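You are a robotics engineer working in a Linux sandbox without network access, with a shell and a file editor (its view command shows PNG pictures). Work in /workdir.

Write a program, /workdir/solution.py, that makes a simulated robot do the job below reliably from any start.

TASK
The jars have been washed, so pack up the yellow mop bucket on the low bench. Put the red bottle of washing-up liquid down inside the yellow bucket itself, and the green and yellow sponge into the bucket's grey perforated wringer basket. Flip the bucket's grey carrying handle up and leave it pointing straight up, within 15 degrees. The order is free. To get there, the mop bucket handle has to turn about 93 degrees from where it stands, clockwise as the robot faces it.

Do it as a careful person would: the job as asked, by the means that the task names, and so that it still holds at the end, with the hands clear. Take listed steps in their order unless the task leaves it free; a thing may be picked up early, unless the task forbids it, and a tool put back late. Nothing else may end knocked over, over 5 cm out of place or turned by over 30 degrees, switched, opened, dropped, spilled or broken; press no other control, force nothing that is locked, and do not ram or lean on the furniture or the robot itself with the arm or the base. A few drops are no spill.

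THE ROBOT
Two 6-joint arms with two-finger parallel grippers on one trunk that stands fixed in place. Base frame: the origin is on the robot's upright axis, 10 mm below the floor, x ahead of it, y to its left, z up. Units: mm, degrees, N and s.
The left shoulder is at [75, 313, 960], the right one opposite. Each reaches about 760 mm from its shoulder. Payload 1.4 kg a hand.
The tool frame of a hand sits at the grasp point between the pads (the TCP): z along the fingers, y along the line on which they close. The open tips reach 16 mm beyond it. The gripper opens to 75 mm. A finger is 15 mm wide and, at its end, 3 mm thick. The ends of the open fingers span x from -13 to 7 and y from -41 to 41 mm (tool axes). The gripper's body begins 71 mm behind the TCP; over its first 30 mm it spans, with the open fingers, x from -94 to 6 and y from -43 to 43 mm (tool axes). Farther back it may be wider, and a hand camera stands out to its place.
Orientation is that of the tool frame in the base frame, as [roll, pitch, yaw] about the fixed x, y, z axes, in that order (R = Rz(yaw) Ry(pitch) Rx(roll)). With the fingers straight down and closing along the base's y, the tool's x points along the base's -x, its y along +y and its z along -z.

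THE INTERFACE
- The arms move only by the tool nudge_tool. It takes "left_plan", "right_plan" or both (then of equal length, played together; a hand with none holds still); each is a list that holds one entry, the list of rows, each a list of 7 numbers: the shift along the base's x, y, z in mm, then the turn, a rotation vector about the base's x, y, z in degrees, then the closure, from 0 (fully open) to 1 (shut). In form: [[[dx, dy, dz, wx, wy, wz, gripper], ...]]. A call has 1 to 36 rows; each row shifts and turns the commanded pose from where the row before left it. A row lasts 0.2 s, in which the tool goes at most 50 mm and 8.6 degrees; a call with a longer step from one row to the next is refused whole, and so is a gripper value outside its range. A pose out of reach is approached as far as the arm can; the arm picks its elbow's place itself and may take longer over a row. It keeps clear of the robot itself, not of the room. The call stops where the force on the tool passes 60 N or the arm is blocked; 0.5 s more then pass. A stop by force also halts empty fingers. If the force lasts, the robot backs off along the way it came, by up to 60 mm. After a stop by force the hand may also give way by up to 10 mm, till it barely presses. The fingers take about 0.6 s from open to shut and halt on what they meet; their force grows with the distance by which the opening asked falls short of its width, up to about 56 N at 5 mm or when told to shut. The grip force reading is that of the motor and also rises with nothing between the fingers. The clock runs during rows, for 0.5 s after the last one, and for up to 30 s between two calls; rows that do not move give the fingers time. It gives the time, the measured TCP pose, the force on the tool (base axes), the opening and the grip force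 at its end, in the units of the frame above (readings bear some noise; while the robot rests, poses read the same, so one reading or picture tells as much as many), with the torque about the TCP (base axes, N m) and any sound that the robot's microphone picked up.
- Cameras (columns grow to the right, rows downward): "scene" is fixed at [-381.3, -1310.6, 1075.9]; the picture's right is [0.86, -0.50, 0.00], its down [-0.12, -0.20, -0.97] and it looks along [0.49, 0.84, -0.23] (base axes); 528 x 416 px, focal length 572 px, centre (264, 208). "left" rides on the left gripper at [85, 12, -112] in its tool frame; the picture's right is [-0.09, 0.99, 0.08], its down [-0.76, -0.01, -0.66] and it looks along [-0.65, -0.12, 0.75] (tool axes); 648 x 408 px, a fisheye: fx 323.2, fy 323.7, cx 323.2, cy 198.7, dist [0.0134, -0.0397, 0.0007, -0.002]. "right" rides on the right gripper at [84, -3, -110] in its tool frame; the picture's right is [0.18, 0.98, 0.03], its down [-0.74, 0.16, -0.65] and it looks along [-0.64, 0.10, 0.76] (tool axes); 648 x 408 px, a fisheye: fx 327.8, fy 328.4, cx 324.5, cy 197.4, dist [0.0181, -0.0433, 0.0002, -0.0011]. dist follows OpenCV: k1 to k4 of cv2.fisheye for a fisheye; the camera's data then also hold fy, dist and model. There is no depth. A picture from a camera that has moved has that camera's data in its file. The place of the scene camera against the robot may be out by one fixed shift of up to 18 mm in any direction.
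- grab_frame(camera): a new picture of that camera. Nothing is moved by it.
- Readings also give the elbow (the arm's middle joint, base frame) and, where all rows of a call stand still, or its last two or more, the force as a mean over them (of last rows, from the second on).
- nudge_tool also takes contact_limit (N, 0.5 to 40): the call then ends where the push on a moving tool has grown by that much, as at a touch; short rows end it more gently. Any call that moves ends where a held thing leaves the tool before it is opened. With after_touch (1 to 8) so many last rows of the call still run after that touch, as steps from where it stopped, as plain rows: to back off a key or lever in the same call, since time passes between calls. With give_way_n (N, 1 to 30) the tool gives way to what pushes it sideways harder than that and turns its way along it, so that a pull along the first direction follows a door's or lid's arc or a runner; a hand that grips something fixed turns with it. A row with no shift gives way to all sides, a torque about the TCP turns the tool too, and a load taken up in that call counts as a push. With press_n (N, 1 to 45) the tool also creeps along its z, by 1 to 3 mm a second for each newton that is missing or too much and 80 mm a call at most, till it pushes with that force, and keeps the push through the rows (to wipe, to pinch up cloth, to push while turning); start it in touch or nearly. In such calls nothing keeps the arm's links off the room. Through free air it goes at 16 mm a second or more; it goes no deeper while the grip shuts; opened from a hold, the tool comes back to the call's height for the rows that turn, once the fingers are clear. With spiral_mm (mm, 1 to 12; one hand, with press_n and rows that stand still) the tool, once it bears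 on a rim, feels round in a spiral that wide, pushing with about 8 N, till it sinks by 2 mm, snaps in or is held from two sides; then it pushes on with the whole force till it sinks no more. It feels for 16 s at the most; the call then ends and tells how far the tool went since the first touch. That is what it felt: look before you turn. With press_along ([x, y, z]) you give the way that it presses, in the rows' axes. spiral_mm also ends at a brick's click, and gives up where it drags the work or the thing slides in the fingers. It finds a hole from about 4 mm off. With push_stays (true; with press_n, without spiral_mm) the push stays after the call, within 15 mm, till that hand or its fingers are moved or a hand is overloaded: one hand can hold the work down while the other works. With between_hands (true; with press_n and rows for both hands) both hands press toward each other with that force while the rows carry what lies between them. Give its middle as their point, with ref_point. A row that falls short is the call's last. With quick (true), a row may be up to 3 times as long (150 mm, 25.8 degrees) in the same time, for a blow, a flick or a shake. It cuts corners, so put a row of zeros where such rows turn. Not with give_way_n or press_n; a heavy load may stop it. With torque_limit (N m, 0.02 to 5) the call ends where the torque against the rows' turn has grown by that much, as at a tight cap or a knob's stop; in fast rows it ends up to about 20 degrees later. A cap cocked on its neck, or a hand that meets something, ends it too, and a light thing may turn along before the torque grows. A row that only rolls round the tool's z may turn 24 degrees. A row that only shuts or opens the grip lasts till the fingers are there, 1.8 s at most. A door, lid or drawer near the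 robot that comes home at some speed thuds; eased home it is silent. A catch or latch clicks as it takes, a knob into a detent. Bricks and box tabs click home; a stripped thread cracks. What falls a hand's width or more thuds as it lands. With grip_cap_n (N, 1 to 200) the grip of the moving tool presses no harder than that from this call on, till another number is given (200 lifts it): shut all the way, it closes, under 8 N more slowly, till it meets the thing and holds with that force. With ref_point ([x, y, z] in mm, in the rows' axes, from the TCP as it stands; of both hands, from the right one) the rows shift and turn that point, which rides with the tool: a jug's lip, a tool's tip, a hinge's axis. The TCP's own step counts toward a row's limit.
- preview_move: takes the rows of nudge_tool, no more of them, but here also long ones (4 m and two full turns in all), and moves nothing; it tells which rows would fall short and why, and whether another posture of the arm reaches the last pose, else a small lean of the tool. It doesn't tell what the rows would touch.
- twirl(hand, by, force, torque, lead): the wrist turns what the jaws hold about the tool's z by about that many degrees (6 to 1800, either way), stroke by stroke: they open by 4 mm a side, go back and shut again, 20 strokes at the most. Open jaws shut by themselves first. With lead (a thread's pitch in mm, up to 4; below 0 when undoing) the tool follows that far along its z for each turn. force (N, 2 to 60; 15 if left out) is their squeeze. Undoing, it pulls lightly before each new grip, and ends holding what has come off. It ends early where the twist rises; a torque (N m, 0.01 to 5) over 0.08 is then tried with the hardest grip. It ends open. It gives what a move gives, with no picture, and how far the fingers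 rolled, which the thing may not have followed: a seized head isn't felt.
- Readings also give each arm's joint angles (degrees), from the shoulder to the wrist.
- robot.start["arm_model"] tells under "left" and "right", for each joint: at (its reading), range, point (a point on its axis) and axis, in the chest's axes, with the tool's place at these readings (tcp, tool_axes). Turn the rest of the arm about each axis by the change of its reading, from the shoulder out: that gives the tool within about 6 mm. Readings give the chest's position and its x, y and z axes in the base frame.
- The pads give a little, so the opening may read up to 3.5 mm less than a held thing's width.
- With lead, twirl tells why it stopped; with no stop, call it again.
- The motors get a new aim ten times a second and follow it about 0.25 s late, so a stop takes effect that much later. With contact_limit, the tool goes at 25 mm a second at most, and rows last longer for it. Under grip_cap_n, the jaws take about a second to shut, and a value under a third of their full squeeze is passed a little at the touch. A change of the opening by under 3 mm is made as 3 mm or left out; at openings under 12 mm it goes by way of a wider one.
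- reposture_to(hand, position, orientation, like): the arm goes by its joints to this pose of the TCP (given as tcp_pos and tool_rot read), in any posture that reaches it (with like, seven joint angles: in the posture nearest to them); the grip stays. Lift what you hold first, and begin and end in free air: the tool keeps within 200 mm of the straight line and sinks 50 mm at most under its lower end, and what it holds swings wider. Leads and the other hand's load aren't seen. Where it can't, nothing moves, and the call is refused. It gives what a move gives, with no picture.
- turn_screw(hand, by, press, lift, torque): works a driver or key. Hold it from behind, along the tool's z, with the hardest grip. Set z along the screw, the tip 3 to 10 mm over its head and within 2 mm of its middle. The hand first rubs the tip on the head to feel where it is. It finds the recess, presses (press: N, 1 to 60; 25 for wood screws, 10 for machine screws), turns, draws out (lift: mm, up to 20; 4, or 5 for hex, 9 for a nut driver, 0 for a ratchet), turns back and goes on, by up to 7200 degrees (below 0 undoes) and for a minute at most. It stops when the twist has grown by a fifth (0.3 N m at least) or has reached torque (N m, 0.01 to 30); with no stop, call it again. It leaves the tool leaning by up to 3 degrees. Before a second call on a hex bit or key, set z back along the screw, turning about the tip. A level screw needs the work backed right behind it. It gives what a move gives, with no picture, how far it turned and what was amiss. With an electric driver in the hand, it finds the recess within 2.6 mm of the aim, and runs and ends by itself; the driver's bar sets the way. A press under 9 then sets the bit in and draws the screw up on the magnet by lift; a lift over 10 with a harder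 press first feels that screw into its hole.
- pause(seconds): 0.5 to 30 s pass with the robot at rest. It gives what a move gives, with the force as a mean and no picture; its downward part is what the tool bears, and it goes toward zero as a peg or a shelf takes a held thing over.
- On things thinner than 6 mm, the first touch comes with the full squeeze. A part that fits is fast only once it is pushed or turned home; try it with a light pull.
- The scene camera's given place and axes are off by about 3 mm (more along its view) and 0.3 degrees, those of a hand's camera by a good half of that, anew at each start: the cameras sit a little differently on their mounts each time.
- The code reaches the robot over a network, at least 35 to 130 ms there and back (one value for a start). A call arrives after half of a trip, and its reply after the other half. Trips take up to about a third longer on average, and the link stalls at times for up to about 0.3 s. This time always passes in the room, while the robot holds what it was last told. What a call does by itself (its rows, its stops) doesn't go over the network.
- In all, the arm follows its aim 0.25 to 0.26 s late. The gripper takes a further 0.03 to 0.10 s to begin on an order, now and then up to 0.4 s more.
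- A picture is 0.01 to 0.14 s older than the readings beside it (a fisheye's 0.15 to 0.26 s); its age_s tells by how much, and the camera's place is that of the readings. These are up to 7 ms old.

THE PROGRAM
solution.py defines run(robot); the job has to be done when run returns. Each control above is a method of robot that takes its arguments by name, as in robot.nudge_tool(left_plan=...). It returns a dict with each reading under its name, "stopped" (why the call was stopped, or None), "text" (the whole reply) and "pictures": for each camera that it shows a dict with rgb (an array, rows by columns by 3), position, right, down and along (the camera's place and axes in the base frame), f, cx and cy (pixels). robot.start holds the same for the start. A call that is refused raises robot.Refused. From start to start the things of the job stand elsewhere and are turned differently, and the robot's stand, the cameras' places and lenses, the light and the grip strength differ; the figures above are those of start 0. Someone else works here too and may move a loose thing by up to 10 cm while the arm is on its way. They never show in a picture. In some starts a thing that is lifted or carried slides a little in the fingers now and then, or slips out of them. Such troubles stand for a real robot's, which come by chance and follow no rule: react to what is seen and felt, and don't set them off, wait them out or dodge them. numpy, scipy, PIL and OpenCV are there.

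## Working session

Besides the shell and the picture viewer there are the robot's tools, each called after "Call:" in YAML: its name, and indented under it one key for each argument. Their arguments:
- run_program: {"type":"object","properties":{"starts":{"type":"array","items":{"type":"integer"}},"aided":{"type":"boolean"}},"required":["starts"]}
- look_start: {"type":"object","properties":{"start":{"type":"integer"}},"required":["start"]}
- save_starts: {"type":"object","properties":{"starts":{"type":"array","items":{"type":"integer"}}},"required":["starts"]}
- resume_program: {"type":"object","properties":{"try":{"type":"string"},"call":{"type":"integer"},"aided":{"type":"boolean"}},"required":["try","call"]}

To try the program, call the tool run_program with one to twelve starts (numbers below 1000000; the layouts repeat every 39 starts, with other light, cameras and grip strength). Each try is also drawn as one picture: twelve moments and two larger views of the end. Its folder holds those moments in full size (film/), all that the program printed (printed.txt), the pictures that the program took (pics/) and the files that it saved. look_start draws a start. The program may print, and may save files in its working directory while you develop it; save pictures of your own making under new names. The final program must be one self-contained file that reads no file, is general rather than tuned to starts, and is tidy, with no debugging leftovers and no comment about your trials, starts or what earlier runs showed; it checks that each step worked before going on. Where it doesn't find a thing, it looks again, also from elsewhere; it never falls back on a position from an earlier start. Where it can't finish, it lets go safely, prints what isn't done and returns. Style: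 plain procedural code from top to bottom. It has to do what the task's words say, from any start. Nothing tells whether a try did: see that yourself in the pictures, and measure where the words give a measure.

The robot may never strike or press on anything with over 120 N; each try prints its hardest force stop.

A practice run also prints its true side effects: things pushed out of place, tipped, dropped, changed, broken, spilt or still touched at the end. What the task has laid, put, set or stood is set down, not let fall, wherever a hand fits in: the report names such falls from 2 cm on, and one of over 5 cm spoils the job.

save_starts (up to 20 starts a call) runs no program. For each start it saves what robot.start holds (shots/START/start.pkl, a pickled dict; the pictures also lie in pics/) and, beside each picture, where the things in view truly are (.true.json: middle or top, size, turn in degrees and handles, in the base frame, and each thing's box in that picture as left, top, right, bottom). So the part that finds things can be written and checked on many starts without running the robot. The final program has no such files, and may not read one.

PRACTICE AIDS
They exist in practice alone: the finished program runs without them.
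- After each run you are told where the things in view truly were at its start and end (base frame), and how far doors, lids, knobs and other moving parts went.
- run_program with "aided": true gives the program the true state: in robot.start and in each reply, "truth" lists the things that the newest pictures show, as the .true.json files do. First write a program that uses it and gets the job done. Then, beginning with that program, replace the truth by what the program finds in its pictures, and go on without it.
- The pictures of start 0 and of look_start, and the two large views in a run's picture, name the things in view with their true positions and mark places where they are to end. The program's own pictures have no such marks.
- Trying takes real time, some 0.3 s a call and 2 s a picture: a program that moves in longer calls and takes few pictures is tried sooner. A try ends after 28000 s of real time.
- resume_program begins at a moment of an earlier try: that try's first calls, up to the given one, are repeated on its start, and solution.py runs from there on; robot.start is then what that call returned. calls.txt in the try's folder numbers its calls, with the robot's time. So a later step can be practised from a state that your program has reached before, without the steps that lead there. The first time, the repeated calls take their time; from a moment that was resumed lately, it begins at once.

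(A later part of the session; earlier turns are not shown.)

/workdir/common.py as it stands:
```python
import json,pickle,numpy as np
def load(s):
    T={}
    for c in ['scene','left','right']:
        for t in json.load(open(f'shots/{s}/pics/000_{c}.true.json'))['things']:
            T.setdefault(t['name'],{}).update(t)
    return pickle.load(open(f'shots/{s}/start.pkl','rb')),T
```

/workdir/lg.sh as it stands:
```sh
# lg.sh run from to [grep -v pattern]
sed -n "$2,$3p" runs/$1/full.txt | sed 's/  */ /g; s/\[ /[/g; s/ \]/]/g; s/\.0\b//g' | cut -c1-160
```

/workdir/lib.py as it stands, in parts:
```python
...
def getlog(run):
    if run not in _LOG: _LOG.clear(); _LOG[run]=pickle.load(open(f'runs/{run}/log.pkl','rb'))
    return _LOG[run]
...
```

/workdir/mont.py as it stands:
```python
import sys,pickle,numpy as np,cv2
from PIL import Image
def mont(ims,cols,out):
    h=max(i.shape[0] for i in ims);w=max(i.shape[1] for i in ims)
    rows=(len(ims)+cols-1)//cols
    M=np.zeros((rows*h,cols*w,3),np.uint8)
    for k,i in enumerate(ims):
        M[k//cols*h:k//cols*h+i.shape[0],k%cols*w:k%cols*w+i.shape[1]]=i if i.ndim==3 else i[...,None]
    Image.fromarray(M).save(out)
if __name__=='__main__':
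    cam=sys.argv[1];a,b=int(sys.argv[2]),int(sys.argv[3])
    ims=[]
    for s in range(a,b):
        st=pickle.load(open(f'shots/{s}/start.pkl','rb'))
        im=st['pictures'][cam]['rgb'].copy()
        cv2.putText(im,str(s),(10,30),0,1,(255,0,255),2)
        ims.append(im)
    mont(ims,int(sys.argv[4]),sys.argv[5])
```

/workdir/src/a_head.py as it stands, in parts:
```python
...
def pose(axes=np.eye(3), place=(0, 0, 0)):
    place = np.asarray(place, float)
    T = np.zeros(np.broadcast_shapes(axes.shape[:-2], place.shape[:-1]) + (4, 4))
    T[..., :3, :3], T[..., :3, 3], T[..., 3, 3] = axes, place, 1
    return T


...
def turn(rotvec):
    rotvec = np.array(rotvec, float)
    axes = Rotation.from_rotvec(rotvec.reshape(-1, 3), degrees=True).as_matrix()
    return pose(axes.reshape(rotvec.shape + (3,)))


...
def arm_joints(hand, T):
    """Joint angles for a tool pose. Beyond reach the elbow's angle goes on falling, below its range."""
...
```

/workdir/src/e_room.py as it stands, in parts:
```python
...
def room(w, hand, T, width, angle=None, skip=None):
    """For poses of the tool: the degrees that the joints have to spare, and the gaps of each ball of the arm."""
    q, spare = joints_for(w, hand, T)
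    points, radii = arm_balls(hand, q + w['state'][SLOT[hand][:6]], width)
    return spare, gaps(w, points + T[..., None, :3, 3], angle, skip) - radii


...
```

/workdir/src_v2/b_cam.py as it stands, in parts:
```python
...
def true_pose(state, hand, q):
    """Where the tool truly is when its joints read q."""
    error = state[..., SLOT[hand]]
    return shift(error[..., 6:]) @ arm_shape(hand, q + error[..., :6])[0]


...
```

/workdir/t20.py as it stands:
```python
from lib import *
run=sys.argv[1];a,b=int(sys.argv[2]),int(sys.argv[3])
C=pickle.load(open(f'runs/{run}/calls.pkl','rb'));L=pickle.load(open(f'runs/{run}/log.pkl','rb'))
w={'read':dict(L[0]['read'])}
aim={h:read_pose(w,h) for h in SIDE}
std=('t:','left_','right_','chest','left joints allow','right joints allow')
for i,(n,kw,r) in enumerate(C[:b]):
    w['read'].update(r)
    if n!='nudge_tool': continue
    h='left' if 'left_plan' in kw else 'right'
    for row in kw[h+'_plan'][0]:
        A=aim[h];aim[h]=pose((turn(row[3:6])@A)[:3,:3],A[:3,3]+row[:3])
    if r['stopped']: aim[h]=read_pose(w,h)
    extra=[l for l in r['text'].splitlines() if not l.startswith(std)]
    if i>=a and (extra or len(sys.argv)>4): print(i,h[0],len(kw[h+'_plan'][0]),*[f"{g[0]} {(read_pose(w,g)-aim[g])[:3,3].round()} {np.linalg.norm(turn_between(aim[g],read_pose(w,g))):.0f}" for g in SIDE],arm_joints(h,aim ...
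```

```bash
cd /workdir; sh lg.sh 019_start34 1 75
```

```text
search 2 True [55. 71.4 3.5 74.2] B [1. -3.6 -1.5] [554, 75] 93
[3 c3 t8] jar [512. -482. 388.2] [499, -450, 807]
[5 c7 t21] spot bottle left [-9.2 -5.5 0.9] dyaw 3 tilt 0/0 0.26 B [-0.3 -2.5 -2.1] [554, 75] 93
[6 c10 t36] jar [472. -442. 388.2] [499, -450, 807]
[8 c15 t50] spot sponge right [-7.9 -6.5 1.8] dyaw 1 tilt 0/16 0.42 B [0.1 -0.1 -1.2] [554, 75] 93
[10 c18 t58] spot sponge right [-2.7 -0.8 1.8] dyaw 1 tilt 0/16 0.81 B [0.1 -0.4 -1.2] [554, 75] 93
[10 c18 t58] plan sponge right [0. 16.7] q [16. 108. 64. -20. 77. -21.] held [9. -0. -2.]
[10 c18 t58] plan sponge right [0. 4.7] q [15. 113. 82. -64. 81. -19.] held [-8. 4. 20.]
[10 c18 t58] plan sponge right [0. 0.] q [15. 113. 83. -65. 81. -19.] held [-10. 5. 22.]
[11 c20 t80] push [511.5 -73.1 588.9] [-17.9 -62.5 -0.] 10 [-30.9 11.8 23.5 0.2]
[13 c25 t87] mv push r lag [0.1 -0.1 -0.5] w 0 44.7 B [0. -0.2 -1.1] [554, 75] 93
[13 c26 t90] mv push r lag [-1.6 -1.3 -1.1] w 0 44.7 B [0. -0.2 -1.1] [554, 75] 93
[13 c27 t94] mv push r lag [13.8 19.2 9.5] w 0 44.4 B [14. 30.8 -1.1] [540, 44] 93
[13 c28 t96] mv push r lag [18.1 20.1 10.4] w 0 44 B [21. 48.8 -1.1] [533, 26] 93
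[13 c29 t99] mv push r lag [-1.4 0.4 -1.2] w 0 44.6 B [22. 51.8 -1.1] [532, 23] 93
[13 c30 t101] mv push r lag [-3.2 -0.7 -2.5] w 0 44.3 B [22. 51.8 -1.1] [532, 23] 93
drawn -50 -57 77 B [0.5 -0.8 -0.9] [532, 23] 93
[18 c38 t111] spot sponge right [-2. -3.9 1.8] dyaw 1 tilt 0/16 0.79 B [0.3 -0.8 -1.2] [532, 23] 93
[18 c38 t111] plan sponge right [2.1 0.] q [15. 113. 82. -64. 81. -20.] held [-4. 4. 15.]
[19 c40 t122] refit sponge [-9. 1.8 -2.9] dyaw 15 tilt 0/16 0.66 was [-2. -3.9 1.8] dyaw 1 tilt 0/16 B [0.3 -0.8 -1.2] [532, 23] 93
[19 c41 t123] mv pick_up r lag [-1.4 -1.4 -0.9] w 75 0.1 B [0.3 -0.8 -1.2] [532, 23] 93
[20 c42 t123] refit sponge [-2.4 11.4 -9.] dyaw 26 tilt 0/16 0.66 was [-8.7 2.1 -3.] dyaw 1 tilt 0/16 B [0.3 -0.8 -1.2] [532, 23] 93
[20 c43 t124] mv pick_up r lag [-1. -1.4 -0.7] w 75 0.1 B [0.3 -0.8 -1.2] [532, 23] 93
[20 c44 t127] mv pick_up r lag [6.5 -3.5 3.6] w 75 0 B [0.3 -0.8 -1.2] [532, 23] 93
[21 c49 t131] grip pick_up r lag [3.6 0.6 2.2] w 51.1 4.7 B [0.3 -0.8 -1.2] [532, 23] 93
[21 c50 t134] mv pick_up r lag [-2.6 -2. -0.5] w 50.1 0.1 [-15. 6. 13.2] dyaw -12 tilt 2/35 B [0.3 -0.8 -1.2] [532, 23] 93
[21 c50 t134] place 0 [-16.7 -16.3 4.3 6.5 29.5 -14.1 -0. 0.1] r lag [-2.6 -2. -0.5] w 50.1 0.1 W 0 [-15. 6. 13.2] dyaw -12 tilt 2/35
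Trying again: the sponge has slipped out
[25 c60 t165] packed sponge False [-204.8 36.5 16.9] 16 B [0.1 -2.3 -0.9] [532, 23] 93
[26 c63 t177] spot sponge right [-1.9 -5.2 2.] dyaw 1 tilt 0/16 0.81 B [-0.7 -1.5 -1.] [532, 23] 93
[26 c63 t177] plan sponge right [6.6 7.1] q [16. 109. 82. -52. 74. -32.] held [9. 1. 3.]
[26 c63 t177] plan sponge right [22.4 4.1] q [24. 117. 34. 21. 92. -26.] held [20. -3. 6.]
[26 c63 t177] plan sponge right [21.4 1.4] q [25. 116. 37. 20. 93. -32.] held [14. 0. 7.]
[27 c65 t199] refit sponge [-22.5 -20.6 13.4] dyaw -2 tilt 0/16 0.87 was [-1.9 -5.2 2.] dyaw 1 tilt 0/16 B [-0.7 -1.5 -1.] [532, 23] 93
[27 c66 t200] mv pick_up r lag [-8.7 -2.8 -4.] w 75 0 B [-0.7 -1.5 -1.] [532, 23] 93
[28 c68 t202] refit sponge [-28.1 -21.1 17.8] dyaw -3 tilt 0/16 0.86 was [-10.2 -5.1 5.4] dyaw 1 tilt 0/16 B [-0.7 -1.5 -1.] [532, 23] 93
[28 c69 t203] mv pick_up r lag [4.2 2.2 5.5] w 75 0 B [-0.7 -1.5 -1.] [532, 23] 93
[28 c73 t209] mv pick_up r lag [3.7 -0.4 1.7] w 75 0.1 B [-0.7 -1.5 -1.] [532, 23] 93
[29 c76 t211] grip pick_up r lag [2. -0.6 0.7] w 51.3 2.1 B [-0.7 -1.5 -1.] [532, 23] 93
Trying again: stopped in row 6 (right hand): the held thing left the tool; the commanded pose is now the measured one
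[31 c82 t220] spot sponge right [-1.6 -2.9 1.9] dyaw 2 tilt 0/16 0.8 B [0.1 -0.5 -1.1] [532, 23] 93
[31 c82 t220] plan sponge right [20.4 20.2] q [17. 109. 77. -44. 69. -36.] held [26. -3. -12.]
Trying again: the sponge is out of reach
[33 c85 t229] spot sponge right [-4.2 -1.9 1.9] dyaw 1 tilt 0/16 0.8 B [0.1 -0.4 -1.1] [532, 23] 93
[33 c85 t229] plan sponge right [17.9 19.5] q [18. 109. 77. -45. 70. -35.] held [26. -3. -12.]
Trying again: the sponge is out of reach
[35 c88 t235] spot sponge right [-4.8 -3.5 1.9] dyaw 1 tilt 0/16 0.8 B [0.1 -0.3 -1.1] [532, 23] 93
[35 c88 t235] plan sponge right [19.8 7.5] q [15. 109. 82. -50. 69. -38.] held [6. 1. 5.]
Trying again: the sponge is out of reach
[37 c91 t247] push [488.9 -158. 508.9] [16.7 69.7 0.] 16 [-19.4 63.7 35.4 0.6]
[39 c96 t259] mv push r lag [0.1 0.5 -1.] w 0 44.6 B [0.1 -0.1 -1.1] [532, 23] 93
[39 c97 t261] mv push r lag [0.2 -1. 0.3] w 0 44.6 B [0.1 -0.1 -1.1] [532, 23] 93
[39 c98 t266] mv push r lag [-0.5 -14.7 -5.4] w 0 45 B [-13.9 -37.1 -1.1] [546, 60] 93
[39 c99 t267] mv push r lag [-2.7 -15.3 -5.9] w 0 44.7 B [-16.9 -50.1 -1.1] [549, 73] 93
[39 c100 t270] mv push r lag [-0.5 -1.1 -1.9] w 0 44.1 B [-16.9 -50.1 -1.1] [549, 73] 93
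[39 c101 t273] mv push r lag [-0.6 -0.6 -0.7] w 0 44.9 B [-16.9 -50.1 -1.1] [549, 73] 93
drawn 57 -3 76 B [0.8 0.4 -1.1] [549, 73] 93
[44 c110 t296] spot bottle left [-6.4 1.5 2.5] dyaw -1 tilt 0/0 -0.34 B [-2.2 2.6 -0.5] [549, 73] 93
[44 c110 t296] plan bottle left [0. 0.] q [17. 61. 134. -41. 86. -8.] held [37. 0. 82.]
[45 c112 t302] refit bottle [-5. 2.7 3.5] dyaw 4 tilt 0/0 0.95 was [-6.4 1.5 2.5] dyaw -1 tilt 0/0 B [-1.8 1.8 -1.3] [549, 73] 93
[45 c113 t304] mv pick_up l lag [0.9 -0.1 0.4] w 75 0.1 B [-1.8 1.8 -1.3] [549, 73] 93
[46 c114 t304] refit bottle [-6.6 1.7 4.6] dyaw -1 tilt 0/0 0.97 was [-5.2 2.6 3.8] dyaw -1 tilt 0/0 B [-1.7 1.4 -1.3] [549, 73] 93
[46 c115 t305] mv pick_up l lag [3.4 0.8 1.1] w 75 0.1 B [-1.7 1.4 -1.3] [549, 73] 93
[46 c118 t309] mv pick_up l lag [-0.2 0.7 -2.4] w 75 0 B [-1.7 1.4 -1.3] [549, 73] 93
[47 c123 t313] grip pick_up l lag [-1.6 -0.1 -2.] w 29.7 58.2 B [-1.7 1.4 -1.3] [549, 73] 93
[47 c124 t316] mv pick_up l lag [19.1 8.1 10.3] w 29.7 58.4 [-4.8 4.1 4.4] dyaw -1 tilt 4/4 B [-1.7 1.4 -1.3] [549, 73] 93
[47 c125 t317] fl pick_up l lag [11.2 4.2 7.6] w 29.7 57.7 B [-1.7 1.4 -1.3] [549, 73] 93
[47 c125 t317] place 0 [-103.8 24.2 -65.4 -0.1 0.] l lag [11.2 4.2 7.6] w 29.7 57.7 W 5.3 [-4. 2.7 3.8] dyaw -1 tilt 3/3
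[50 c131 t331] mv put_in l lag [4.3 -6.8 11.6] w 29.7 58.2 [-2.5 0.2 9.9] dyaw -4 tilt 3/3 B [-1.6 1. -1.3] [549, 73] 93
[53 c136 t336] mv put_in l lag [8.9 -8.4 14.8] w 29.7 58.3 [-3.1 -1.7 14.] dyaw -6 tilt 3/3 B [-1.6 1. -1.3] [549, 73] 93
[55 c142 t341] mv put_in l lag [13.1 -5.9 14.9] w 29.7 57.4 [3.7 0.1 10.2] dyaw -7 tilt 3/2 B [-2.2 1.3 -2.] [549, 73] 93
[55 c144 t345] mv set_down l lag [13.3 -7.7 15.8] w 29.7 58.1 [11.4 1.4 11.2] dyaw -6 tilt 3/2 B [-2.2 1.3 -2.] [549, 73] 93
[55 c145 t346] fl set_down l lag [-0. 2.2 -0.7] w 29.7 57.9 B [-2.2 1.3 -2.] [549, 73] 93
[55 c146 t347] fl set_down l lag [0.3 1.5 -0.1] w 29.7 57.9 B [-2.2 1.3 -2.] [549, 73] 93
[56 c148 t348] grip set_down l lag [-0.6 2.5 -2.7] w 43.7 0 B [-2.2 1.3 -2.] [549, 73] 93
```

```bash
cd /workdir; export OMP_NUM_THREADS=1 OPENBLAS_NUM_THREADS=1; cat lib.py; cat t6.py; cat t30.py; cat t12.py; python t6.py 3 '019_start34:[10,18,19,20,21,22,26,28,29]'
```

```text
import pickle,glob,sys,time,os
from common import *
from mont import mont
SRC=''.join(open(f).read() for f in sorted(glob.glob('src/*.py')))
exec(SRC)
from vis0 import truepose
np.set_printoptions(precision=2,suppress=True,linewidth=220)
def replay(run,upto=99):
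    L=pickle.load(open(run+'/log.pkl','rb'))[:upto]
    w=dict(read=L[0]['read'],mount={},state=np.r_[500,0,385,np.zeros(25)],cov=first_covariance(),handle=93.)
    V=[make_view(w,l['cam'],l['pic']) for l in L[:3]];search_bucket(w,V)
    for l in L[3:]:
        w['read']=l['read'];V.append(make_view(w,l['cam'],l['pic']));track_bucket(w,V[-1])
    return w,V,L
def gam(im):return (255*(im/255.)**0.7).astype(np.uint8)
_LOG={}
def getlog(run):
    if run not in _LOG: _LOG.clear(); _LOG[run]=pickle.load(open(f'runs/{run}/log.pkl','rb'))
    return _LOG[run]
def wv(l):
    w=dict(l['w'],read=l['read']); return w,make_view(w,l['cam'],l['pic'])
def tpose(l,n):
    t=l['truth'][{'bottle':'washing-up liquid'}.get(n,n)]
    if n=='bottle': return shift(t['centre'])@turn(t['yaw']*UP),t['tilt']
    c=np.array(t['corners'])[:,:2];d=max([c[1]-c[0],c[2]-c[1]],key=np.linalg.norm)
    return shift(t['centre'])@turn(atan2(d[1],d[0])*UP),t['top_z']-t['centre'][2]
def crop(w,v,n,T,size=320,text='',img=None):
    C=inv(camera_pose(w['state'],v))@T
    P=[project(v,carry(C,p)) for _,p in thing_solids(n)]
    A=np.vstack(P);s=size*.7/np.ptp(A,axis=0).max();o=size/2-s*(A.max(0)+A.min(0))/2
    im=cv2.warpAffine(gam(v['rgb']) if img is None else img,np.c_[s*np.eye(2),o],(size,size))
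    for p in P: cv2.polylines(im,[cv2.convexHull(np.round(16*(s*p+o)).astype(np.int32))],True,(0,255,255),1,16,4)
    cv2.putText(im,text,(4,size-6),0,.45,(255,0,255),1);return im
from lib import *
ims=[]
for a in sys.argv[2:]:
    r,idx=a.split(':',1);L=pickle.load(open(f'runs/{r}/log.pkl','rb'))
    for i in eval(idx):
        im=gam(L[i]['pic']['rgb']);cv2.putText(im,f"{r} {i%len(L)} {L[i]['cam']} {L[i]['tag']}",(10,400),0,.6,(255,0,255),2);ims.append(im)
mont(ims,int(sys.argv[1]),'v/a.png')
from t12 import *
import lib
def one(s):
    w=truew(s);h=nearest_hand(w['sponge'][:3,3]);c=w['sponge'][:3,3]
    if span(h,c)>520: w['sponge']=shift(65*unit((ARM_BASE[h]-c)*[1,1,0]))@w['sponge']
    B=bucket_pose(w['state']);s0=w['state'].copy();o=f"{s} y{s0[3]:.0f} sp{span(h,carry(B,vec([BASKET_X],0,0))[0]):.0f}/{span('left',carry(B,vec([BASKET_X],0,0))[0]):.0f}"
    end = np.sign((ARM_BASE[h] - B[:3, 3]) @ B[:3, 0])
    for d in (0,30,50,70,90,110):
        w['state']=s0+np.r_[end*d*B[:3,0],np.zeros(25)]
        T,f1,f2=plan_grasp(w,h,'sponge')
        o+=f" | {d}: {f1:.0f} {f2:.0f}"
        if f2<1:break
    w['held']=inv(T)@w['sponge'];way,f=plan_place(w,h,'sponge');P=way[0]@w['held']
    return o+f" tilt {np.degrees(np.arcsin(abs(way[0][2,1]))):.0f} mid {P[2,3]-157:.0f}"
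if __name__=='__main__':
    for o in Pool(2).map(one,range(39)):print(o)
from lib import *
from multiprocessing import Pool
np.set_printoptions(precision=0)
def syaw(T):
    c=np.array(T['sponge']['corners'])[:,:2];d=max([c[1]-c[0],c[2]-c[1]],key=np.linalg.norm);return atan2(d[1],d[0])
def truew(s):
    st,T=load(s);Rb,pb=truepose(T);b=T['washing-up liquid']
    return dict(state=np.r_[pb-[0,0,3],atan2(Rb[1,0],Rb[0,0]),np.zeros(24)],handle=93.,jar=None,bottle=shift(b['centre'])@turn(b['yaw']*UP),sponge=shift(T['sponge']['centre'])@turn(syaw(T)*UP))
def one(s):
    w=truew(s);o=f"{s} y{w['state'][3]:.0f}"
    for n,h in [(('bottle','left'),('sponge','right' if s!=11 else 'left'))[int(sys.argv[1])]]:
        t=time.time();c,T,f,l=plan_grasp(w,h,n)
        o+=f" | {n[0]} c{c:.0f} f{f:.0f} room{l:.0f} {np.round(w['p'][:-2]).astype(int)}"+(f" gap,centre {np.array(w['dbg'])}" if n=='sponge' else '')
    return o+f' {time.time()-t:.0f}s'
if __name__=='__main__':
    for o in Pool(2).map(one,range(39)):print(o)
```

View /workdir/v/a.png

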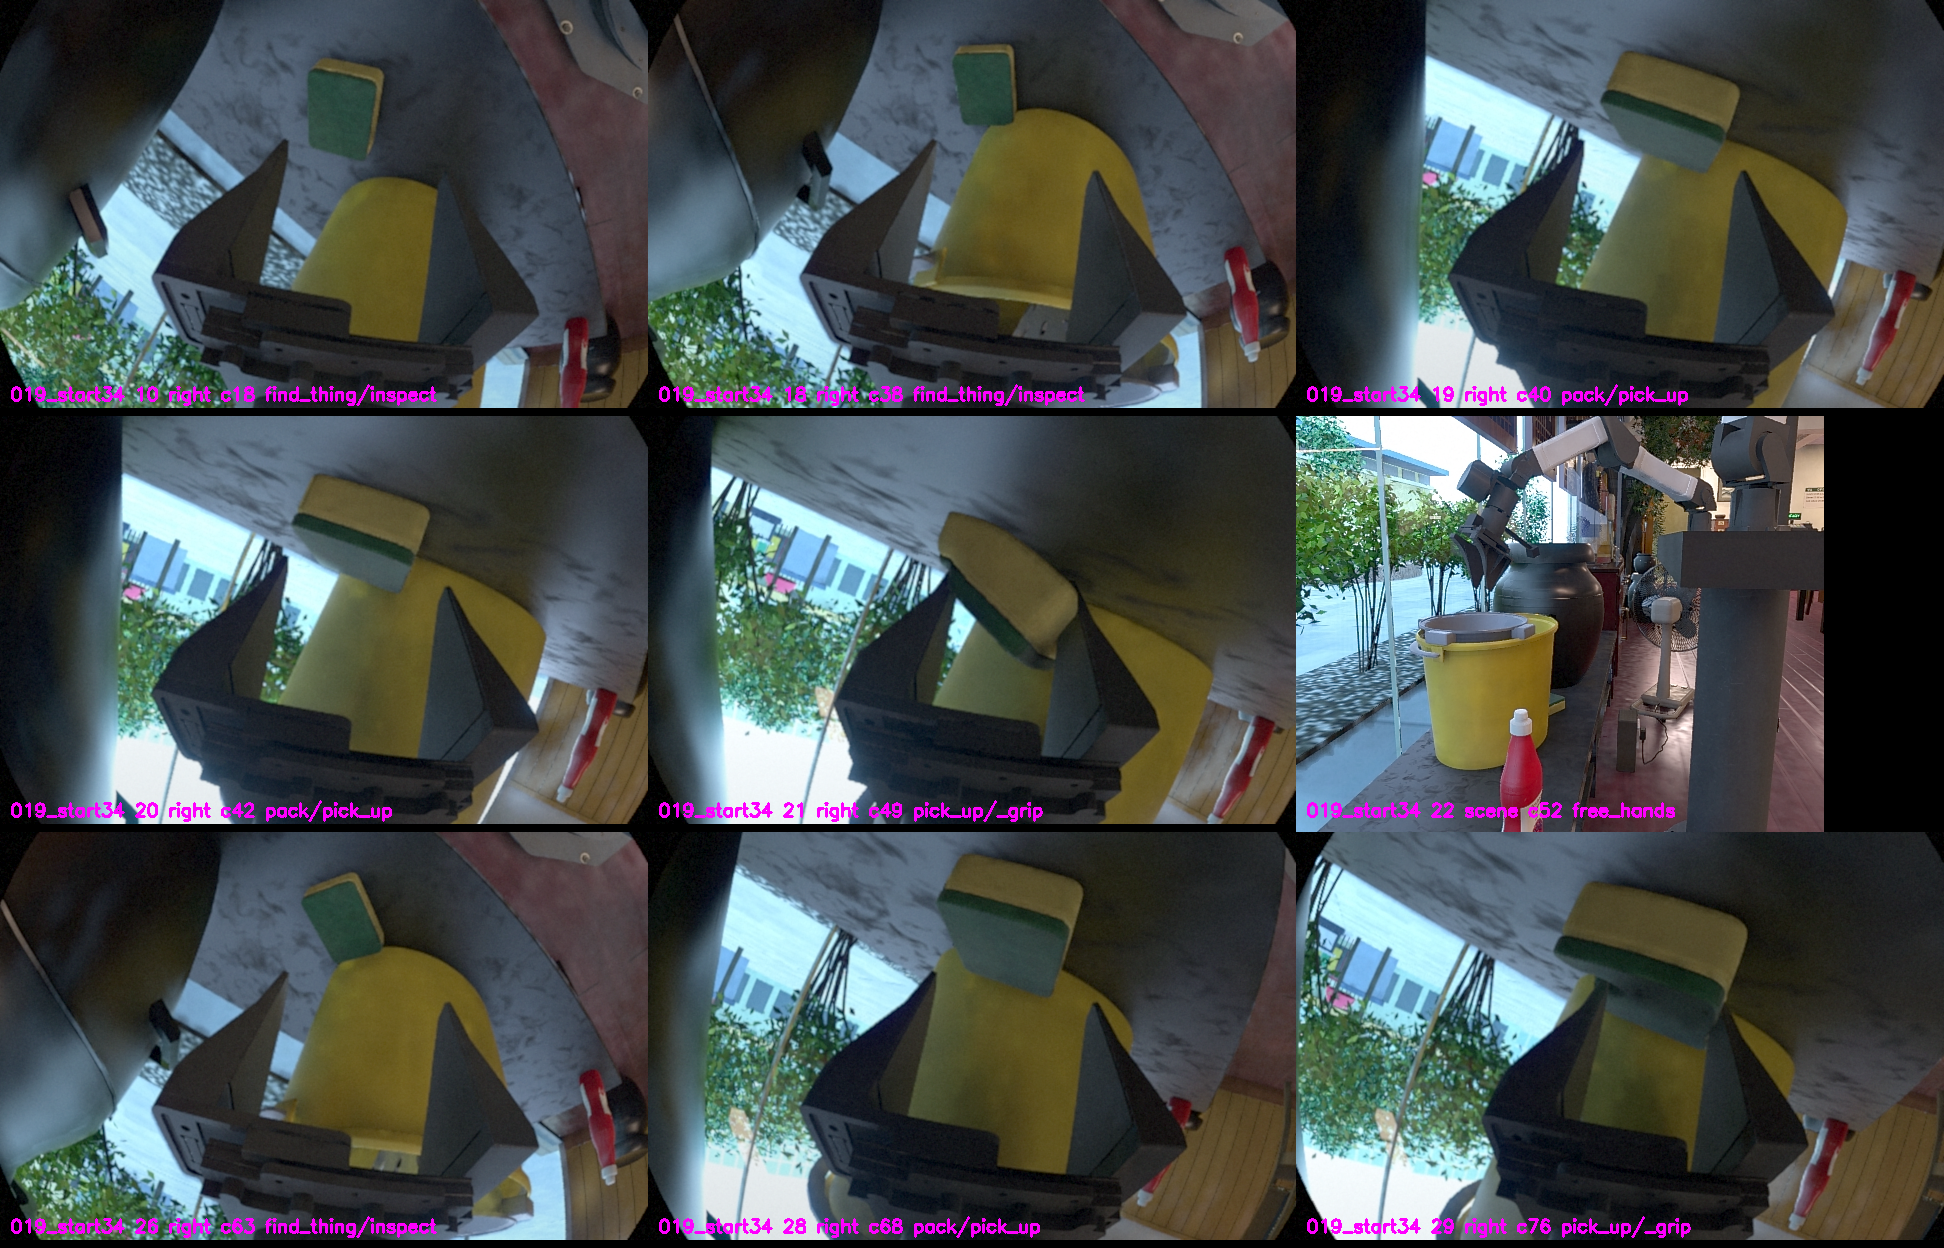

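```bash
cd /workdir; sh lg.sh 019_start11 1 84 | grep -n "sponge\|Trying\|grip\|place" | head -30; echo; sh lg.sh 019_start0 95 180 | grep -n "sponge\|Trying\|grip\|place\|^!" | head -50
```

```text
5:[9 c17 t59] spot sponge right [-3. -18.2 3.3] dyaw 0 tilt 0/16 0.67 B [0.5 0.1 0.3] [369, 388] 93
14:[15 c34 t101] grip pick_up l lag [-1.1 1.5 -1.9] w 30 60.1 B [-0.8 1.5 0.1] [369, 388] 93
17:[15 c36 t104] place 0 [-108.6 -17.1 35.5 -0.1 -0.] l lag [-0.4 0.9 1.4] w 30 60.4 W 10.5 [-6.5 2.5 4.1] dyaw -1 tilt 0/1
24:[22 c62 t143] grip set_down l lag [-0.3 -0.1 -0.3] w 44.1 0 B [-0.1 1.1 -0.] [369, 388] 93
27:[28 c72 t163] spot sponge left [1.7 -6.7 2.4] dyaw -1 tilt 0/16 0.78 B [-0.8 1.5 -0.6] [369, 388] 93
28:[28 c72 t163] plan sponge left [33.6 0.] q [-19. 133. 19. -18. 90. 15.] held [-14. -6. 25.]
36:[32 c86 t195] spot sponge left [1.8 -3.4 -0.6] dyaw -90 tilt 90/47 0.8 B [-0.5 1.4 -0.6] [369, 388] 93
37:[33 c88 t197] spot sponge left [1.4 -3.5 -0.6] dyaw -89 tilt 90/47 0.79 B [-0.5 1.4 -0.6] [369, 388] 93
38:[33 c88 t197] plan sponge left [0. 0.] q [-21. 104. 60. -16. 77. -18.] held [16. -0. 29.]
39:[34 c90 t205] refit sponge [-6.2 -5.4 5.2] dyaw 1 tilt 90/47 0.74 was [1.4 -3.5 -0.6] dyaw -89 tilt 90/47 B [-0.5 1.4 -0.6] [369, 388] 93
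41:[35 c93 t208] refit sponge [-8.8 -6.1 6.6] dyaw 1 tilt 90/47 0.73 was [-2. -5.4 3.1] dyaw -89 tilt 90/47 B [-0.5 1.4 -0.6] [369, 388] 93
44:[36 c101 t218] grip pick_up l lag [1.1 0.2 0.4] w 22.3 1.4 B [-0.5 1.4 -0.6] [369, 388] 93
46:[36 c102 t220] place 0 [-17.1 -7.4 0. 1.1 5.8 -18.6 0. -0.] l lag [-2.6 1.8 -2.6] w 22.1 0 W 0 [-55.2 30.5 73.2] dyaw -0 tilt 91/16
47:Trying again: the sponge has slipped out
48:[40 c111 t242] packed sponge False [103.8 327.6 16.5] 16 B [-1.1 0.7 -0.5] [369, 388] 93
49:[41 c113 t248] spot sponge left [-2.9 -1.2 2.5] dyaw -1 tilt 0/16 0.74 B [-1.1 0.7 -0.5] [369, 388] 93
50:[42 c115 t250] spot sponge left [-11.2 -2. 2.5] dyaw -1 tilt 0/16 0.78 B [-1.1 0.7 -0.5] [369, 388] 93
51:[42 c115 t250] plan sponge left [18.6 0.] q [-19. 129. 23. -12. 93. 22.] held [-13. -6. 20.]
59:[46 c129 t281] spot sponge left [-0.7 -2.1 -0.5] dyaw -90 tilt 90/47 0.78 B [-0.5 0.9 -0.5] [369, 388] 93
60:[47 c131 t283] spot sponge left [-0.7 -0.9 -0.5] dyaw -89 tilt 90/47 0.78 B [-0.5 0.9 -0.5] [369, 388] 93
61:[47 c131 t283] plan sponge left [0. 0.1] q [-19. 103. 59. -12. 80. -14.] held [17. -1. 28.]
62:[48 c133 t292] refit sponge [-10.4 -4.3 5.8] dyaw 1 tilt 90/47 0.74 was [-0.7 -0.9 -0.5] dyaw -89 tilt 90/47 B [-0.5 0.9 -0.5] [369, 388] 93
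64:[49 c136 t295] refit sponge [-10.3 -4.7 5.9] dyaw 1 tilt 90/47 0.74 was [-5.5 -4.4 2.9] dyaw -89 tilt 90/47 B [-0.5 0.9 -0.5] [369, 388] 93
67:[50 c141 t301] grip pick_up l lag [0.4 -0.2 0.4] w 21.8 17.1 B [-0.5 0.9 -0.5] [369, 388] 93
69:[50 c142 t303] place 0.1 [-13.7 -15.4 0. 5.6 2.4 -44.3 0. 0.] l lag [-2.6 0.8 -1.7] w 21.8 16.9 W 0 [-10.8 1.1 5.6] dyaw -89 tilt 90/49
75:[57 c158 t326] grip set_down l lag [3.1 0.9 1.1] w 70.1 0.1 B [-0.6 1.1 -0.6] [369, 388] 93
77:[60 c164 t334] packed sponge True [59.1 2.7 173.7] 16 B [-0.9 1. -0.7] [369, 388] 93
84:{'bottle': True, 'bucket back': True, 'sponge': True, 'handle': True}

6:[58 c172 t416] grip pick_up l lag [4.9 2.3 0.7] w 30 56.2 B [7.8 -4.7 -7.6] [540, 72] 93
9:[58 c174 t420] place 10.5 [-106. -47.4 10.6 0.1 0.] l lag [-0.8 -0.4 4.1] w 30 55.8 W 8.6 [4.3 5.2 -2.1] dyaw -1 tilt 2/1
10:Trying again: the bottle does not go in
14:[60 c181 t430] grip set_down l lag [0.9 0.7 -0.4] w 44 0.1 B [7.9 -4. -7.6] [540, 72] 93
17:Trying again: stopped in row 13 (left hand): the force on the tool passed its limit at 60 N (the readings are from after the stop); the commanded pose is now th
26:[70 c211 t503] spot sponge right [9.6 -3.4 -4.5] dyaw -1 tilt 0/15 0.72 B [9.8 -1.3 -7.5] [623, 35] 93
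27:[70 c211 t503] plan sponge right [22.4 0.] q [4. 126. 9. 8. 54. -65.] held [-16. 6. 23.]
35:[74 c225 t531] spot sponge right [8.4 -2.7 -4.4] dyaw -0 tilt 0/15 0.69 B [9.4 -1.6 -7.4] [623, 35] 93
36:[75 c227 t533] spot sponge right [6.9 -3.7 -4.2] dyaw -1 tilt 0/15 0.69 B [9.1 -1. -7.2] [623, 35] 93
37:[75 c227 t533] plan sponge right [0. 0.] q [-1. 116. 45. 3. 42. -78.] held [-13. 2. 20.]
38:[76 c229 t543] refit sponge None 0.58 was [6.9 -3.7 -4.2] dyaw -1 tilt 0/15 B [9.1 -1. -7.2] [623, 35] 93
39:Trying again: the sponge is no longer where it was
40:[78 c232 t548] spot sponge right [6.7 -3.4 -4.1] dyaw -1 tilt 0/15 0.65 B [9.2 -1.1 -7.1] [623, 35] 93
41:[78 c232 t548] plan sponge right [0. 0.] q [-1. 116. 44. 5. 43. -80.] held [-16. 2. 22.]
42:[79 c234 t558] refit sponge [-2. 19.1 -29.1] dyaw 24 tilt 0/15 0.67 was [6.7 -3.4 -4.1] dyaw -1 tilt 0/15 B [9.2 -1.1 -7.1] [623, 35] 93
44:[80 c236 t560] refit sponge [-1.5 -24.5 -8.2] dyaw -4 tilt 0/15 0.74 was [-6.1 0.7 -24.4] dyaw -1 tilt 0/15 B [9.2 -1.1 -7.1] [623, 35] 93
47:[81 c242 t568] grip pick_up r lag [12. 0.2 9.8] w 74.8 0.1 B [9.2 -1.1 -7.1] [623, 35] 93
49:Trying again: the fingers did not get round the sponge
50:[83 c246 t575] spot sponge right [5.1 -2.8 -4.] dyaw -1 tilt 0/15 0.66 B [9.2 -1. -7.] [623, 35] 93
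51:[83 c246 t575] plan sponge right [0. 0.] q [-1. 115. 48. -6. 44. -65.] held [-16. 0. 21.]
52:[84 c248 t584] refit sponge [-18.8 -25.1 -5.7] dyaw 17 tilt 0/15 0.87 was [6.1 -1.8 -4.] dyaw -6 tilt 0/15 B [9.2 -1. -7.] [623, 35] 93
54:[85 c251 t587] refit sponge [-23.1 -30.5 -4.6] dyaw 19 tilt 0/15 0.89 was [-9.7 -3.4 -10.8] dyaw -6 tilt 0/15 B [9.2 -1. -7.] [623, 35] 93
57:[86 c255 t592] grip pick_up r lag [1.1 0.6 0.2] w 51 0 B [9.2 -1. -7.] [623, 35] 93
58:[87 c257 t594] grip pick_up r lag [5.8 -0.9 2.1] w 74.8 0 B [9.2 -1. -7.] [623, 35] 93
60:Trying again: the fingers did not get round the sponge
61:[89 c261 t602] spot sponge right [6.4 -0.9 -6.] dyaw -0 tilt 90/33 0.84 B [9.1 -1.2 -7.] [623, 35] 93
62:[89 c261 t602] plan sponge right [0. 0.] q [9. 107. 48. 9. 63. -63.] held [-5. 0. 23.]
63:[90 c263 t611] refit sponge [-7.9 -28.1 15.7] dyaw -0 tilt 90/33 0.85 was [6.4 -0.9 -6.] dyaw -0 tilt 90/33 B [9.1 -1.2 -7.] [623, 35] 93
65:[91 c266 t614] refit sponge [-10.5 -31.9 22.5] dyaw -0 tilt 90/33 0.86 was [-0.9 -3.4 -1.8] dyaw -0 tilt 90/33 B [9.1 -1.2 -7.] [623, 35] 93
68:[92 c270 t619] grip pick_up r lag [-0.7 -0.9 -2.4] w 22.4 5.1 B [9.1 -1.2 -7.] [623, 35] 93
70:[92 c271 t621] place 0 [-15.2 -7.1 0. -5.1 26.4 9.6 0. 0.1] r lag [-1.6 0.3 -2.2] w 22.4 4.4 W 0 [1.3 -2. 3.2] dyaw -1 tilt 90/33
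76:[99 c294 t652] grip set_down r lag [0.7 1.8 -1.4] w 69.9 0.1 B [9. -1.3 -6.6] [623, 35] 93
79:[102 c301 t661] packed sponge True [83.1 3.5 194.8] 33 B [9.4 -1.1 -5.8] [623, 35] 93
86:{'bottle': False, 'bucket back': True, 'sponge': True, 'handle': True}
```

```bash
cd /workdir; export OMP_NUM_THREADS=1 OPENBLAS_NUM_THREADS=1; sh lg.sh 019_start11 29 35; sh lg.sh 019_start0 108 121; python t20.py 019_start0 181 186; python t6.py 3 '019_start11:[28,29,30]' '019_start0:[61,62,75,76,80,81]'
```

```text
[28 c72 t163] push [586.7 120.3 402.4] [-52.1 17.8 0.] 28 [21.7 31.3 -55.9 0.9]
[30 c77 t177] mv push l lag [-1. -0. -0.7] w 0 45.7 B [-0.7 1.3 -0.6] [369, 388] 93
[30 c78 t180] mv push l lag [8.1 -3.2 4.1] w 0 45.5 B [-0.7 1.3 -0.6] [369, 388] 93
[30 c79 t184] mv push l lag [-2.2 1.5 -2.3] w 0 45.8 B [-0.7 1.3 -0.6] [369, 388] 93
[30 c80 t185] mv push l lag [-2.2 1.5 -2.3] w 0 46 B [-0.7 1.3 -0.6] [369, 388] 93
[30 c81 t187] mv push l lag [-1.9 1. -1.5] w 0 45.9 B [-0.7 1.3 -0.6] [369, 388] 93
[30 c82 t189] mv push l lag [-1.8 0.4 -1.3] w 0 45.9 B [-0.7 1.3 -0.6] [369, 388] 93
[60 c181 t430] grip set_down l lag [0.9 0.7 -0.4] w 44 0.1 B [7.9 -4. -7.6] [540, 72] 93
[60 c182 t432] mv free_hands l lag [-1.4 1.3 -1.7] w 44 0 B [7.9 -4. -7.6] [540, 72] 93
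[61 c185 t438] push [372.1 127.9 505.4] [106.6 -35.8 -0.] 4 [-8. 46.1 -77.5 0.7]
Trying again: stopped in row 13 (left hand): the force on the tool passed its limit at 60 N (the readings are from after the stop); the commanded pose is now th
[63 c192 t450] push [371.9 127.8 505.5] [106.6 -35.8 -0.] 4 [-8.1 46.1 -77.5 0.9]
[65 c197 t462] mv push l lag [-0.1 0.5 -0.6] w 0 40.5 B [8.1 -2.1 -7.6] [540, 71] 93
[65 c198 t464] mv push l lag [-1.2 -0.5 -1.3] w 0 40.3 B [8.1 -2.1 -7.6] [540, 71] 93
[65 c199 t470] mv push l lag [-28.9 5.9 -18.3] w 0 41 B [-49.9 23.9 -7.6] [598, 45] 93
[65 c200 t472] mv push l lag [-30.1 7.3 -20.] w 0 40.7 B [-74.9 33.9 -7.6] [623, 35] 93
[65 c201 t476] mv push l lag [-1.1 0.6 -0.5] w 0 40.3 B [-74.9 33.9 -7.6] [623, 35] 93
[65 c202 t479] mv push l lag [-2.6 -0.1 -1.5] w 0 40.2 B [-74.9 33.9 -7.6] [623, 35] 93
drawn -97 6 165 B [9.9 -1.7 -7.5] [623, 35] 93
[70 c211 t503] spot sponge right [9.6 -3.4 -4.5] dyaw -1 tilt 0/15 0.72 B [9.8 -1.3 -7.5] [623, 35] 93
[70 c211 t503] plan sponge right [22.4 0.] q [4. 126. 9. 8. 54. -65.] held [-16. 6. 23.]
```

View /workdir/v/a.png

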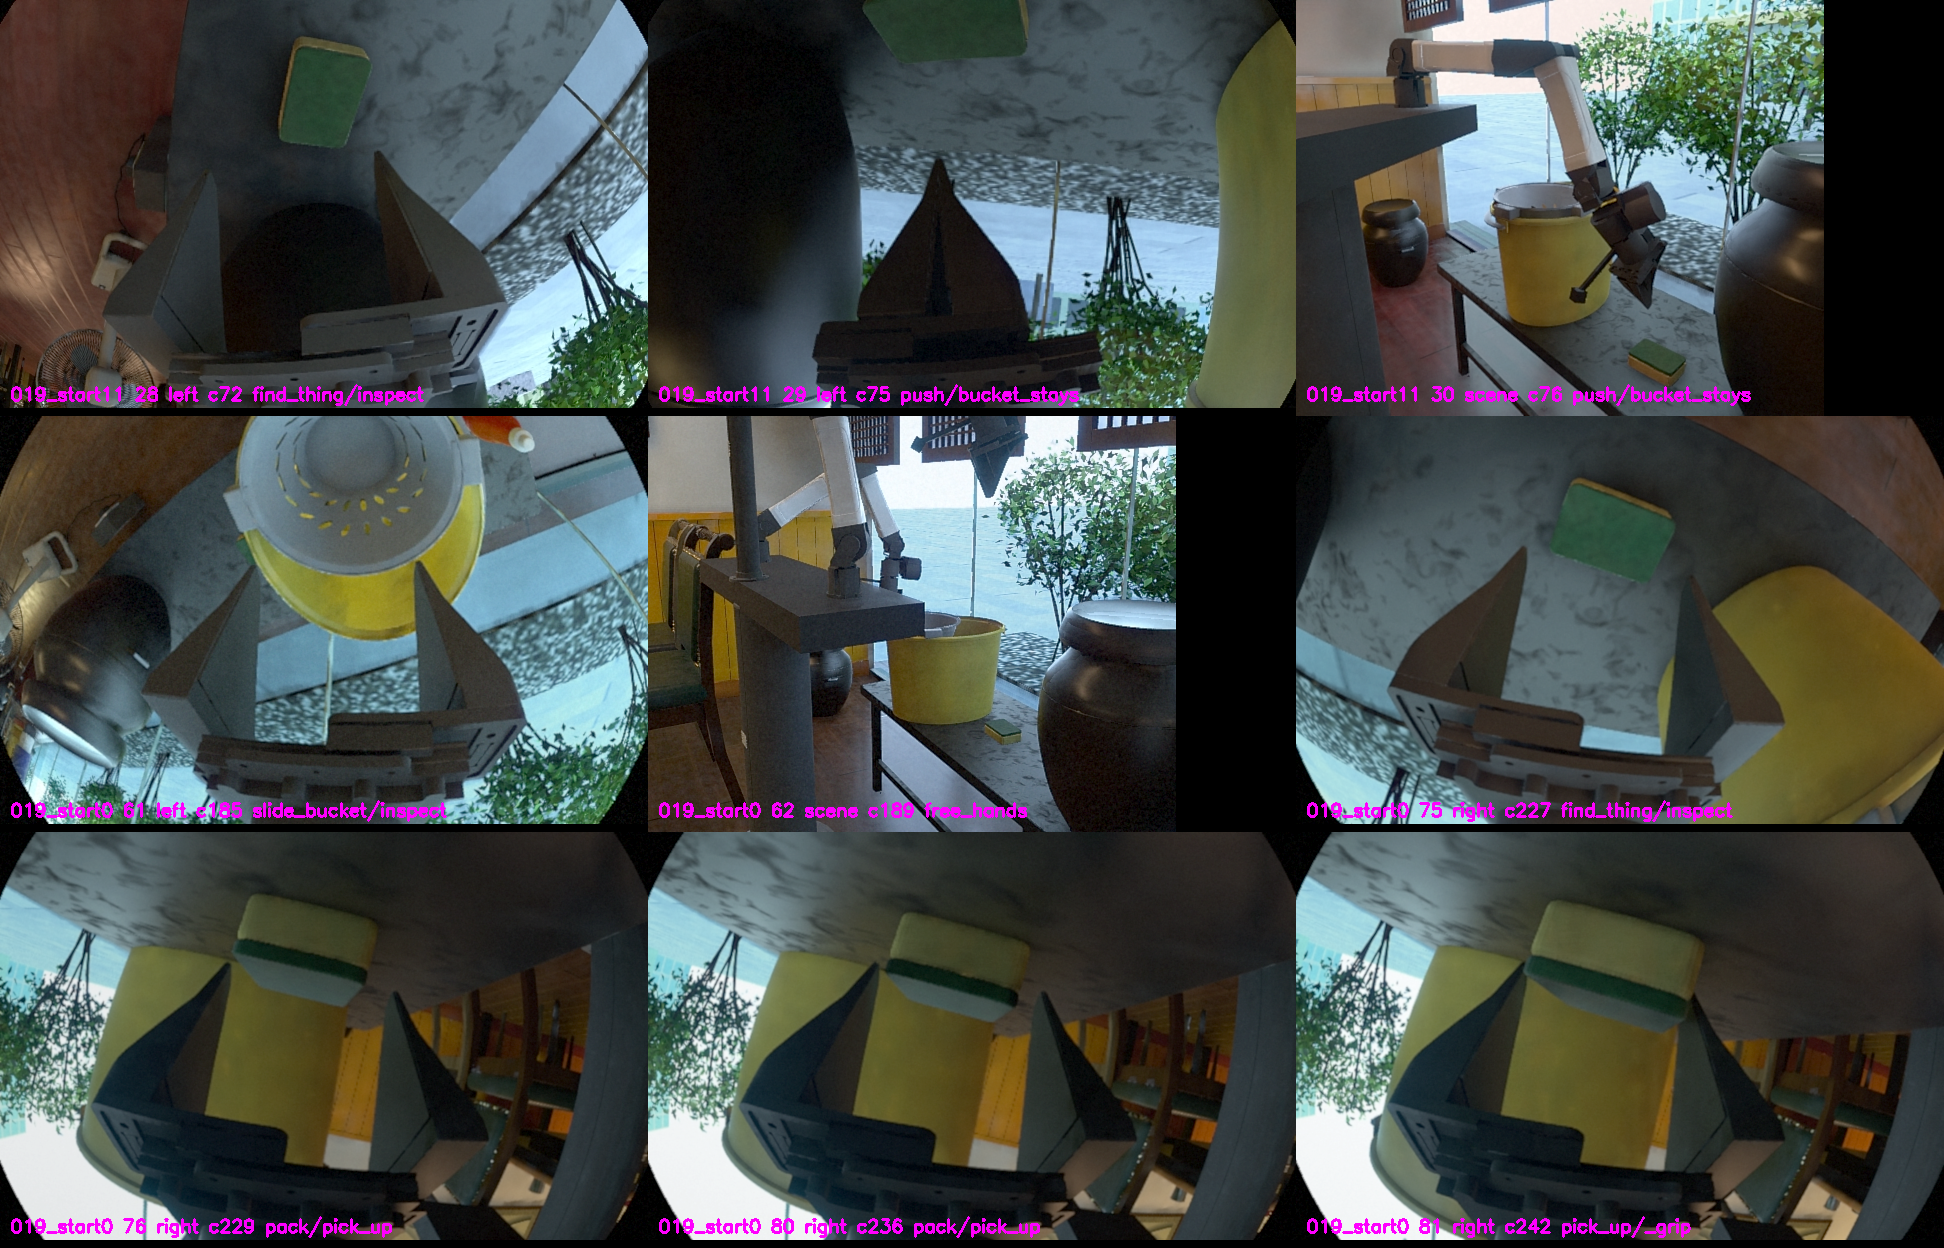

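```bash
cd /workdir; export OMP_NUM_THREADS=1 OPENBLAS_NUM_THREADS=1; cat t20.py; python t20.py 019_start0 184 190 1; cat > t32.py <<'E'
from lib import *
np.set_printoptions(precision=0)
C=pickle.load(open('runs/019_start0/calls.pkl','rb'))
L=getlog('019_start0');w=dict(L[61]['w'],read=L[61]['read'])
A=w['left']['aim']
for i in range(185,189):
    n,kw,r=C[i]
    print(i,n,r.get('stopped'),r.get('left_tcp_pos'),r.get('left_joint angles'),r.get('left_wrist_force'))
    if n=='nudge_tool':
        for j,row in enumerate(kw['left_plan'][0]):
            A=pose((turn(row[3:6])@A)[:3,:3],A[:3,3]+row[:3]);q=arm_joints('left',A)
            print('  ',j+1,A[:3,3],q,room(w,'left',true_pose(w['state'],'left',q),0)[1].min(-1))
E
python t32.py
```

```text
from lib import *
run=sys.argv[1];a,b=int(sys.argv[2]),int(sys.argv[3])
C=pickle.load(open(f'runs/{run}/calls.pkl','rb'));L=pickle.load(open(f'runs/{run}/log.pkl','rb'))
w={'read':dict(L[0]['read'])}
aim={h:read_pose(w,h) for h in SIDE}
std=('t:','left_','right_','chest','left joints allow','right joints allow')
for i,(n,kw,r) in enumerate(C[:b]):
    w['read'].update(r)
    if n!='nudge_tool': continue
    h='left' if 'left_plan' in kw else 'right'
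    for row in kw[h+'_plan'][0]:
        A=aim[h];aim[h]=pose((turn(row[3:6])@A)[:3,:3],A[:3,3]+row[:3])
    if r['stopped']: aim[h]=read_pose(w,h)
    extra=[l for l in r['text'].splitlines() if not l.startswith(std)]
    if i>=a and (extra or len(sys.argv)>4): print(i,h[0],len(kw[h+'_plan'][0]),*[f"{g[0]} {(read_pose(w,g)-aim[g])[:3,3].round()} {np.linalg.norm(turn_between(aim[g],read_pose(w,g))):.0f}" for g in SIDE],arm_joints(h,aim[h]).round(1),(joints_now(w,h)-arm_joints(h,aim[h])).round(1),r[h+'_wrist_force'],r[h+'_width'],r[h+'_grasp_force'],' / '.join(extra)[:150])
185 l 1 l [ 1.  3. -2.] 0 r [ 0.  0. -1.] 1 [-27.7  57.4  42.3  82.4  89.5   0.6] [ 0.4  0.4 -0.1  0.1  0.1  0.5] [-3.6, 2.9, -1.4] 0.0 43.2 
186 l 24 l [0. 0. 0.] 0 r [ 1.  0. -1.] 1 [-13.4  60.9  93.2  39.1 101.5 -27.8] [0. 0. 0. 0. 0. 0.] [-0.1, 0.7, 0.8] 0.0 0.0 stops so far: 1, the hardest at 60 N / stopped in row 13 (left hand): the force on the tool passed its limit at 60 N (the readings are from after the 
189 l 12 l [2. 2. 1.] 1 r [ 1.  0. -1.] 1 [-27.   58.1  41.1  82.4  89.3   0.8] [ 0.4  0.  -0.3  0.1  0.3 -0.1] [-8.9, 5.3, -1.8] 0.0 0.0 stops so far: 1, the hardest at 60 N
185 nudge_tool None [452.5, 99.6, 878.7] [27.3, 57.9, 0.0, 42.2, 82.4, 90.4, -1.1] [-3.6, 2.9, -1.4]
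   1 [452.  97. 881.] [-28.  57.  42.  82.  90.   1.] [194. 236. 462.  53.]
186 nudge_tool stopped in row 13 (left hand): the force on the tool passed its limit at 60 N (the readings are from after the stop); the commanded pose is now the measured one [358.9, 173.7, 676.1] [13.5, 60.9, 0.0, 93.3, 39.0, 78.5, 27.8] [-0.1, 0.7, 0.8]
   1 [451.  97. 879.] [-28.  57.  43.  82.  90.   0.] [191. 234. 460.  53.]
   2 [451.  99. 872.] [-27.  58.  44.  81.  90.  -0.] [184. 228. 453.  53.]
   3 [450. 103. 861.] [-26.  58.  47.  79.  91.  -1.] [172. 217. 441.  55.]
   4 [448. 109. 846.] [-25.  58.  50.  77.  92.  -3.] [156. 202. 426.  61.]
   5 [443. 116. 828.] [-24.  58.  54.  74.  93.  -5.] [135. 181. 407.  72.]
   6 [437. 125. 807.] [-22.  59.  59.  70.  94.  -8.] [110. 156. 386.  88.]
   7 [427. 135. 784.] [-21.  59.  64.  67.  96. -11.] [ 83. 129. 362. 109.]
   8 [413. 147. 761.] [-19.  59.  70.  62.  97. -14.] [ 54. 100. 339. 129.]
   9 [396. 158. 738.] [-17.  60.  77.  58.  99. -18.] [ 28.  72. 316. 142.]
   10 [375. 170. 717.] [-14.  60.  83.  53. 101. -22.] [ 18.  51. 295. 132.]
   11 [362. 174. 687.] [-13.  61.  90.  44. 102. -26.] [ 17.  24. 267. 116.]
   12 [350. 176. 653.] [-13.  62.  98.  31. 102. -30.] [ 12.  12. 236.  99.]
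   13 [332. 179. 621.] [-12.  64. 107.  17. 103. -35.] [  6.  20. 209.  87.]
   14 [309. 183. 596.] [-11.  65. 116.   1. 103. -41.] [ 25.  32. 188.  80.]
   15 [310. 175. 582.] [-12.  67. 121. -12. 104. -46.] [ 28.  31. 179.  88.]
   16 [319. 166. 575.] [-13.  69. 124. -23. 104. -50.] [ 28.  32. 177.  96.]
   17 [326. 158. 573.] [-13.  70. 127. -33. 105. -54.] [ 30.  29. 180.  81.]
   18 [331. 151. 575.] [-14.  72. 129. -43. 105. -57.] [ 29.  25. 186.  66.]
   19 [336. 145. 580.] [-14.  73. 132. -51. 106. -60.] [ 22.  20. 194.  52.]
   20 [339. 140. 586.] [-15.  74. 134. -58. 106. -63.] [ 13.  14. 203.  41.]
   21 [341. 136. 593.] [-15.  75. 135. -64. 107. -65.] [  7.  10. 211.  33.]
   22 [342. 134. 598.] [-15.  75. 136. -68. 107. -67.] [  3.   5. 218.  26.]
   23 [343. 132. 601.] [-15.  76. 137. -70. 107. -68.] [ -1.   3. 222.  23.]
   24 [343. 132. 603.] [-15.  76. 137. -71. 107. -68.] [ -2.   3. 224.  21.]
187 reposture_to None [358.6, 173.8, 676.2] [13.5, 60.9, 0.0, 93.3, 39.1, 78.5, 27.8] [0.1, 0.4, -0.2]
188 grab_frame None None None None
```

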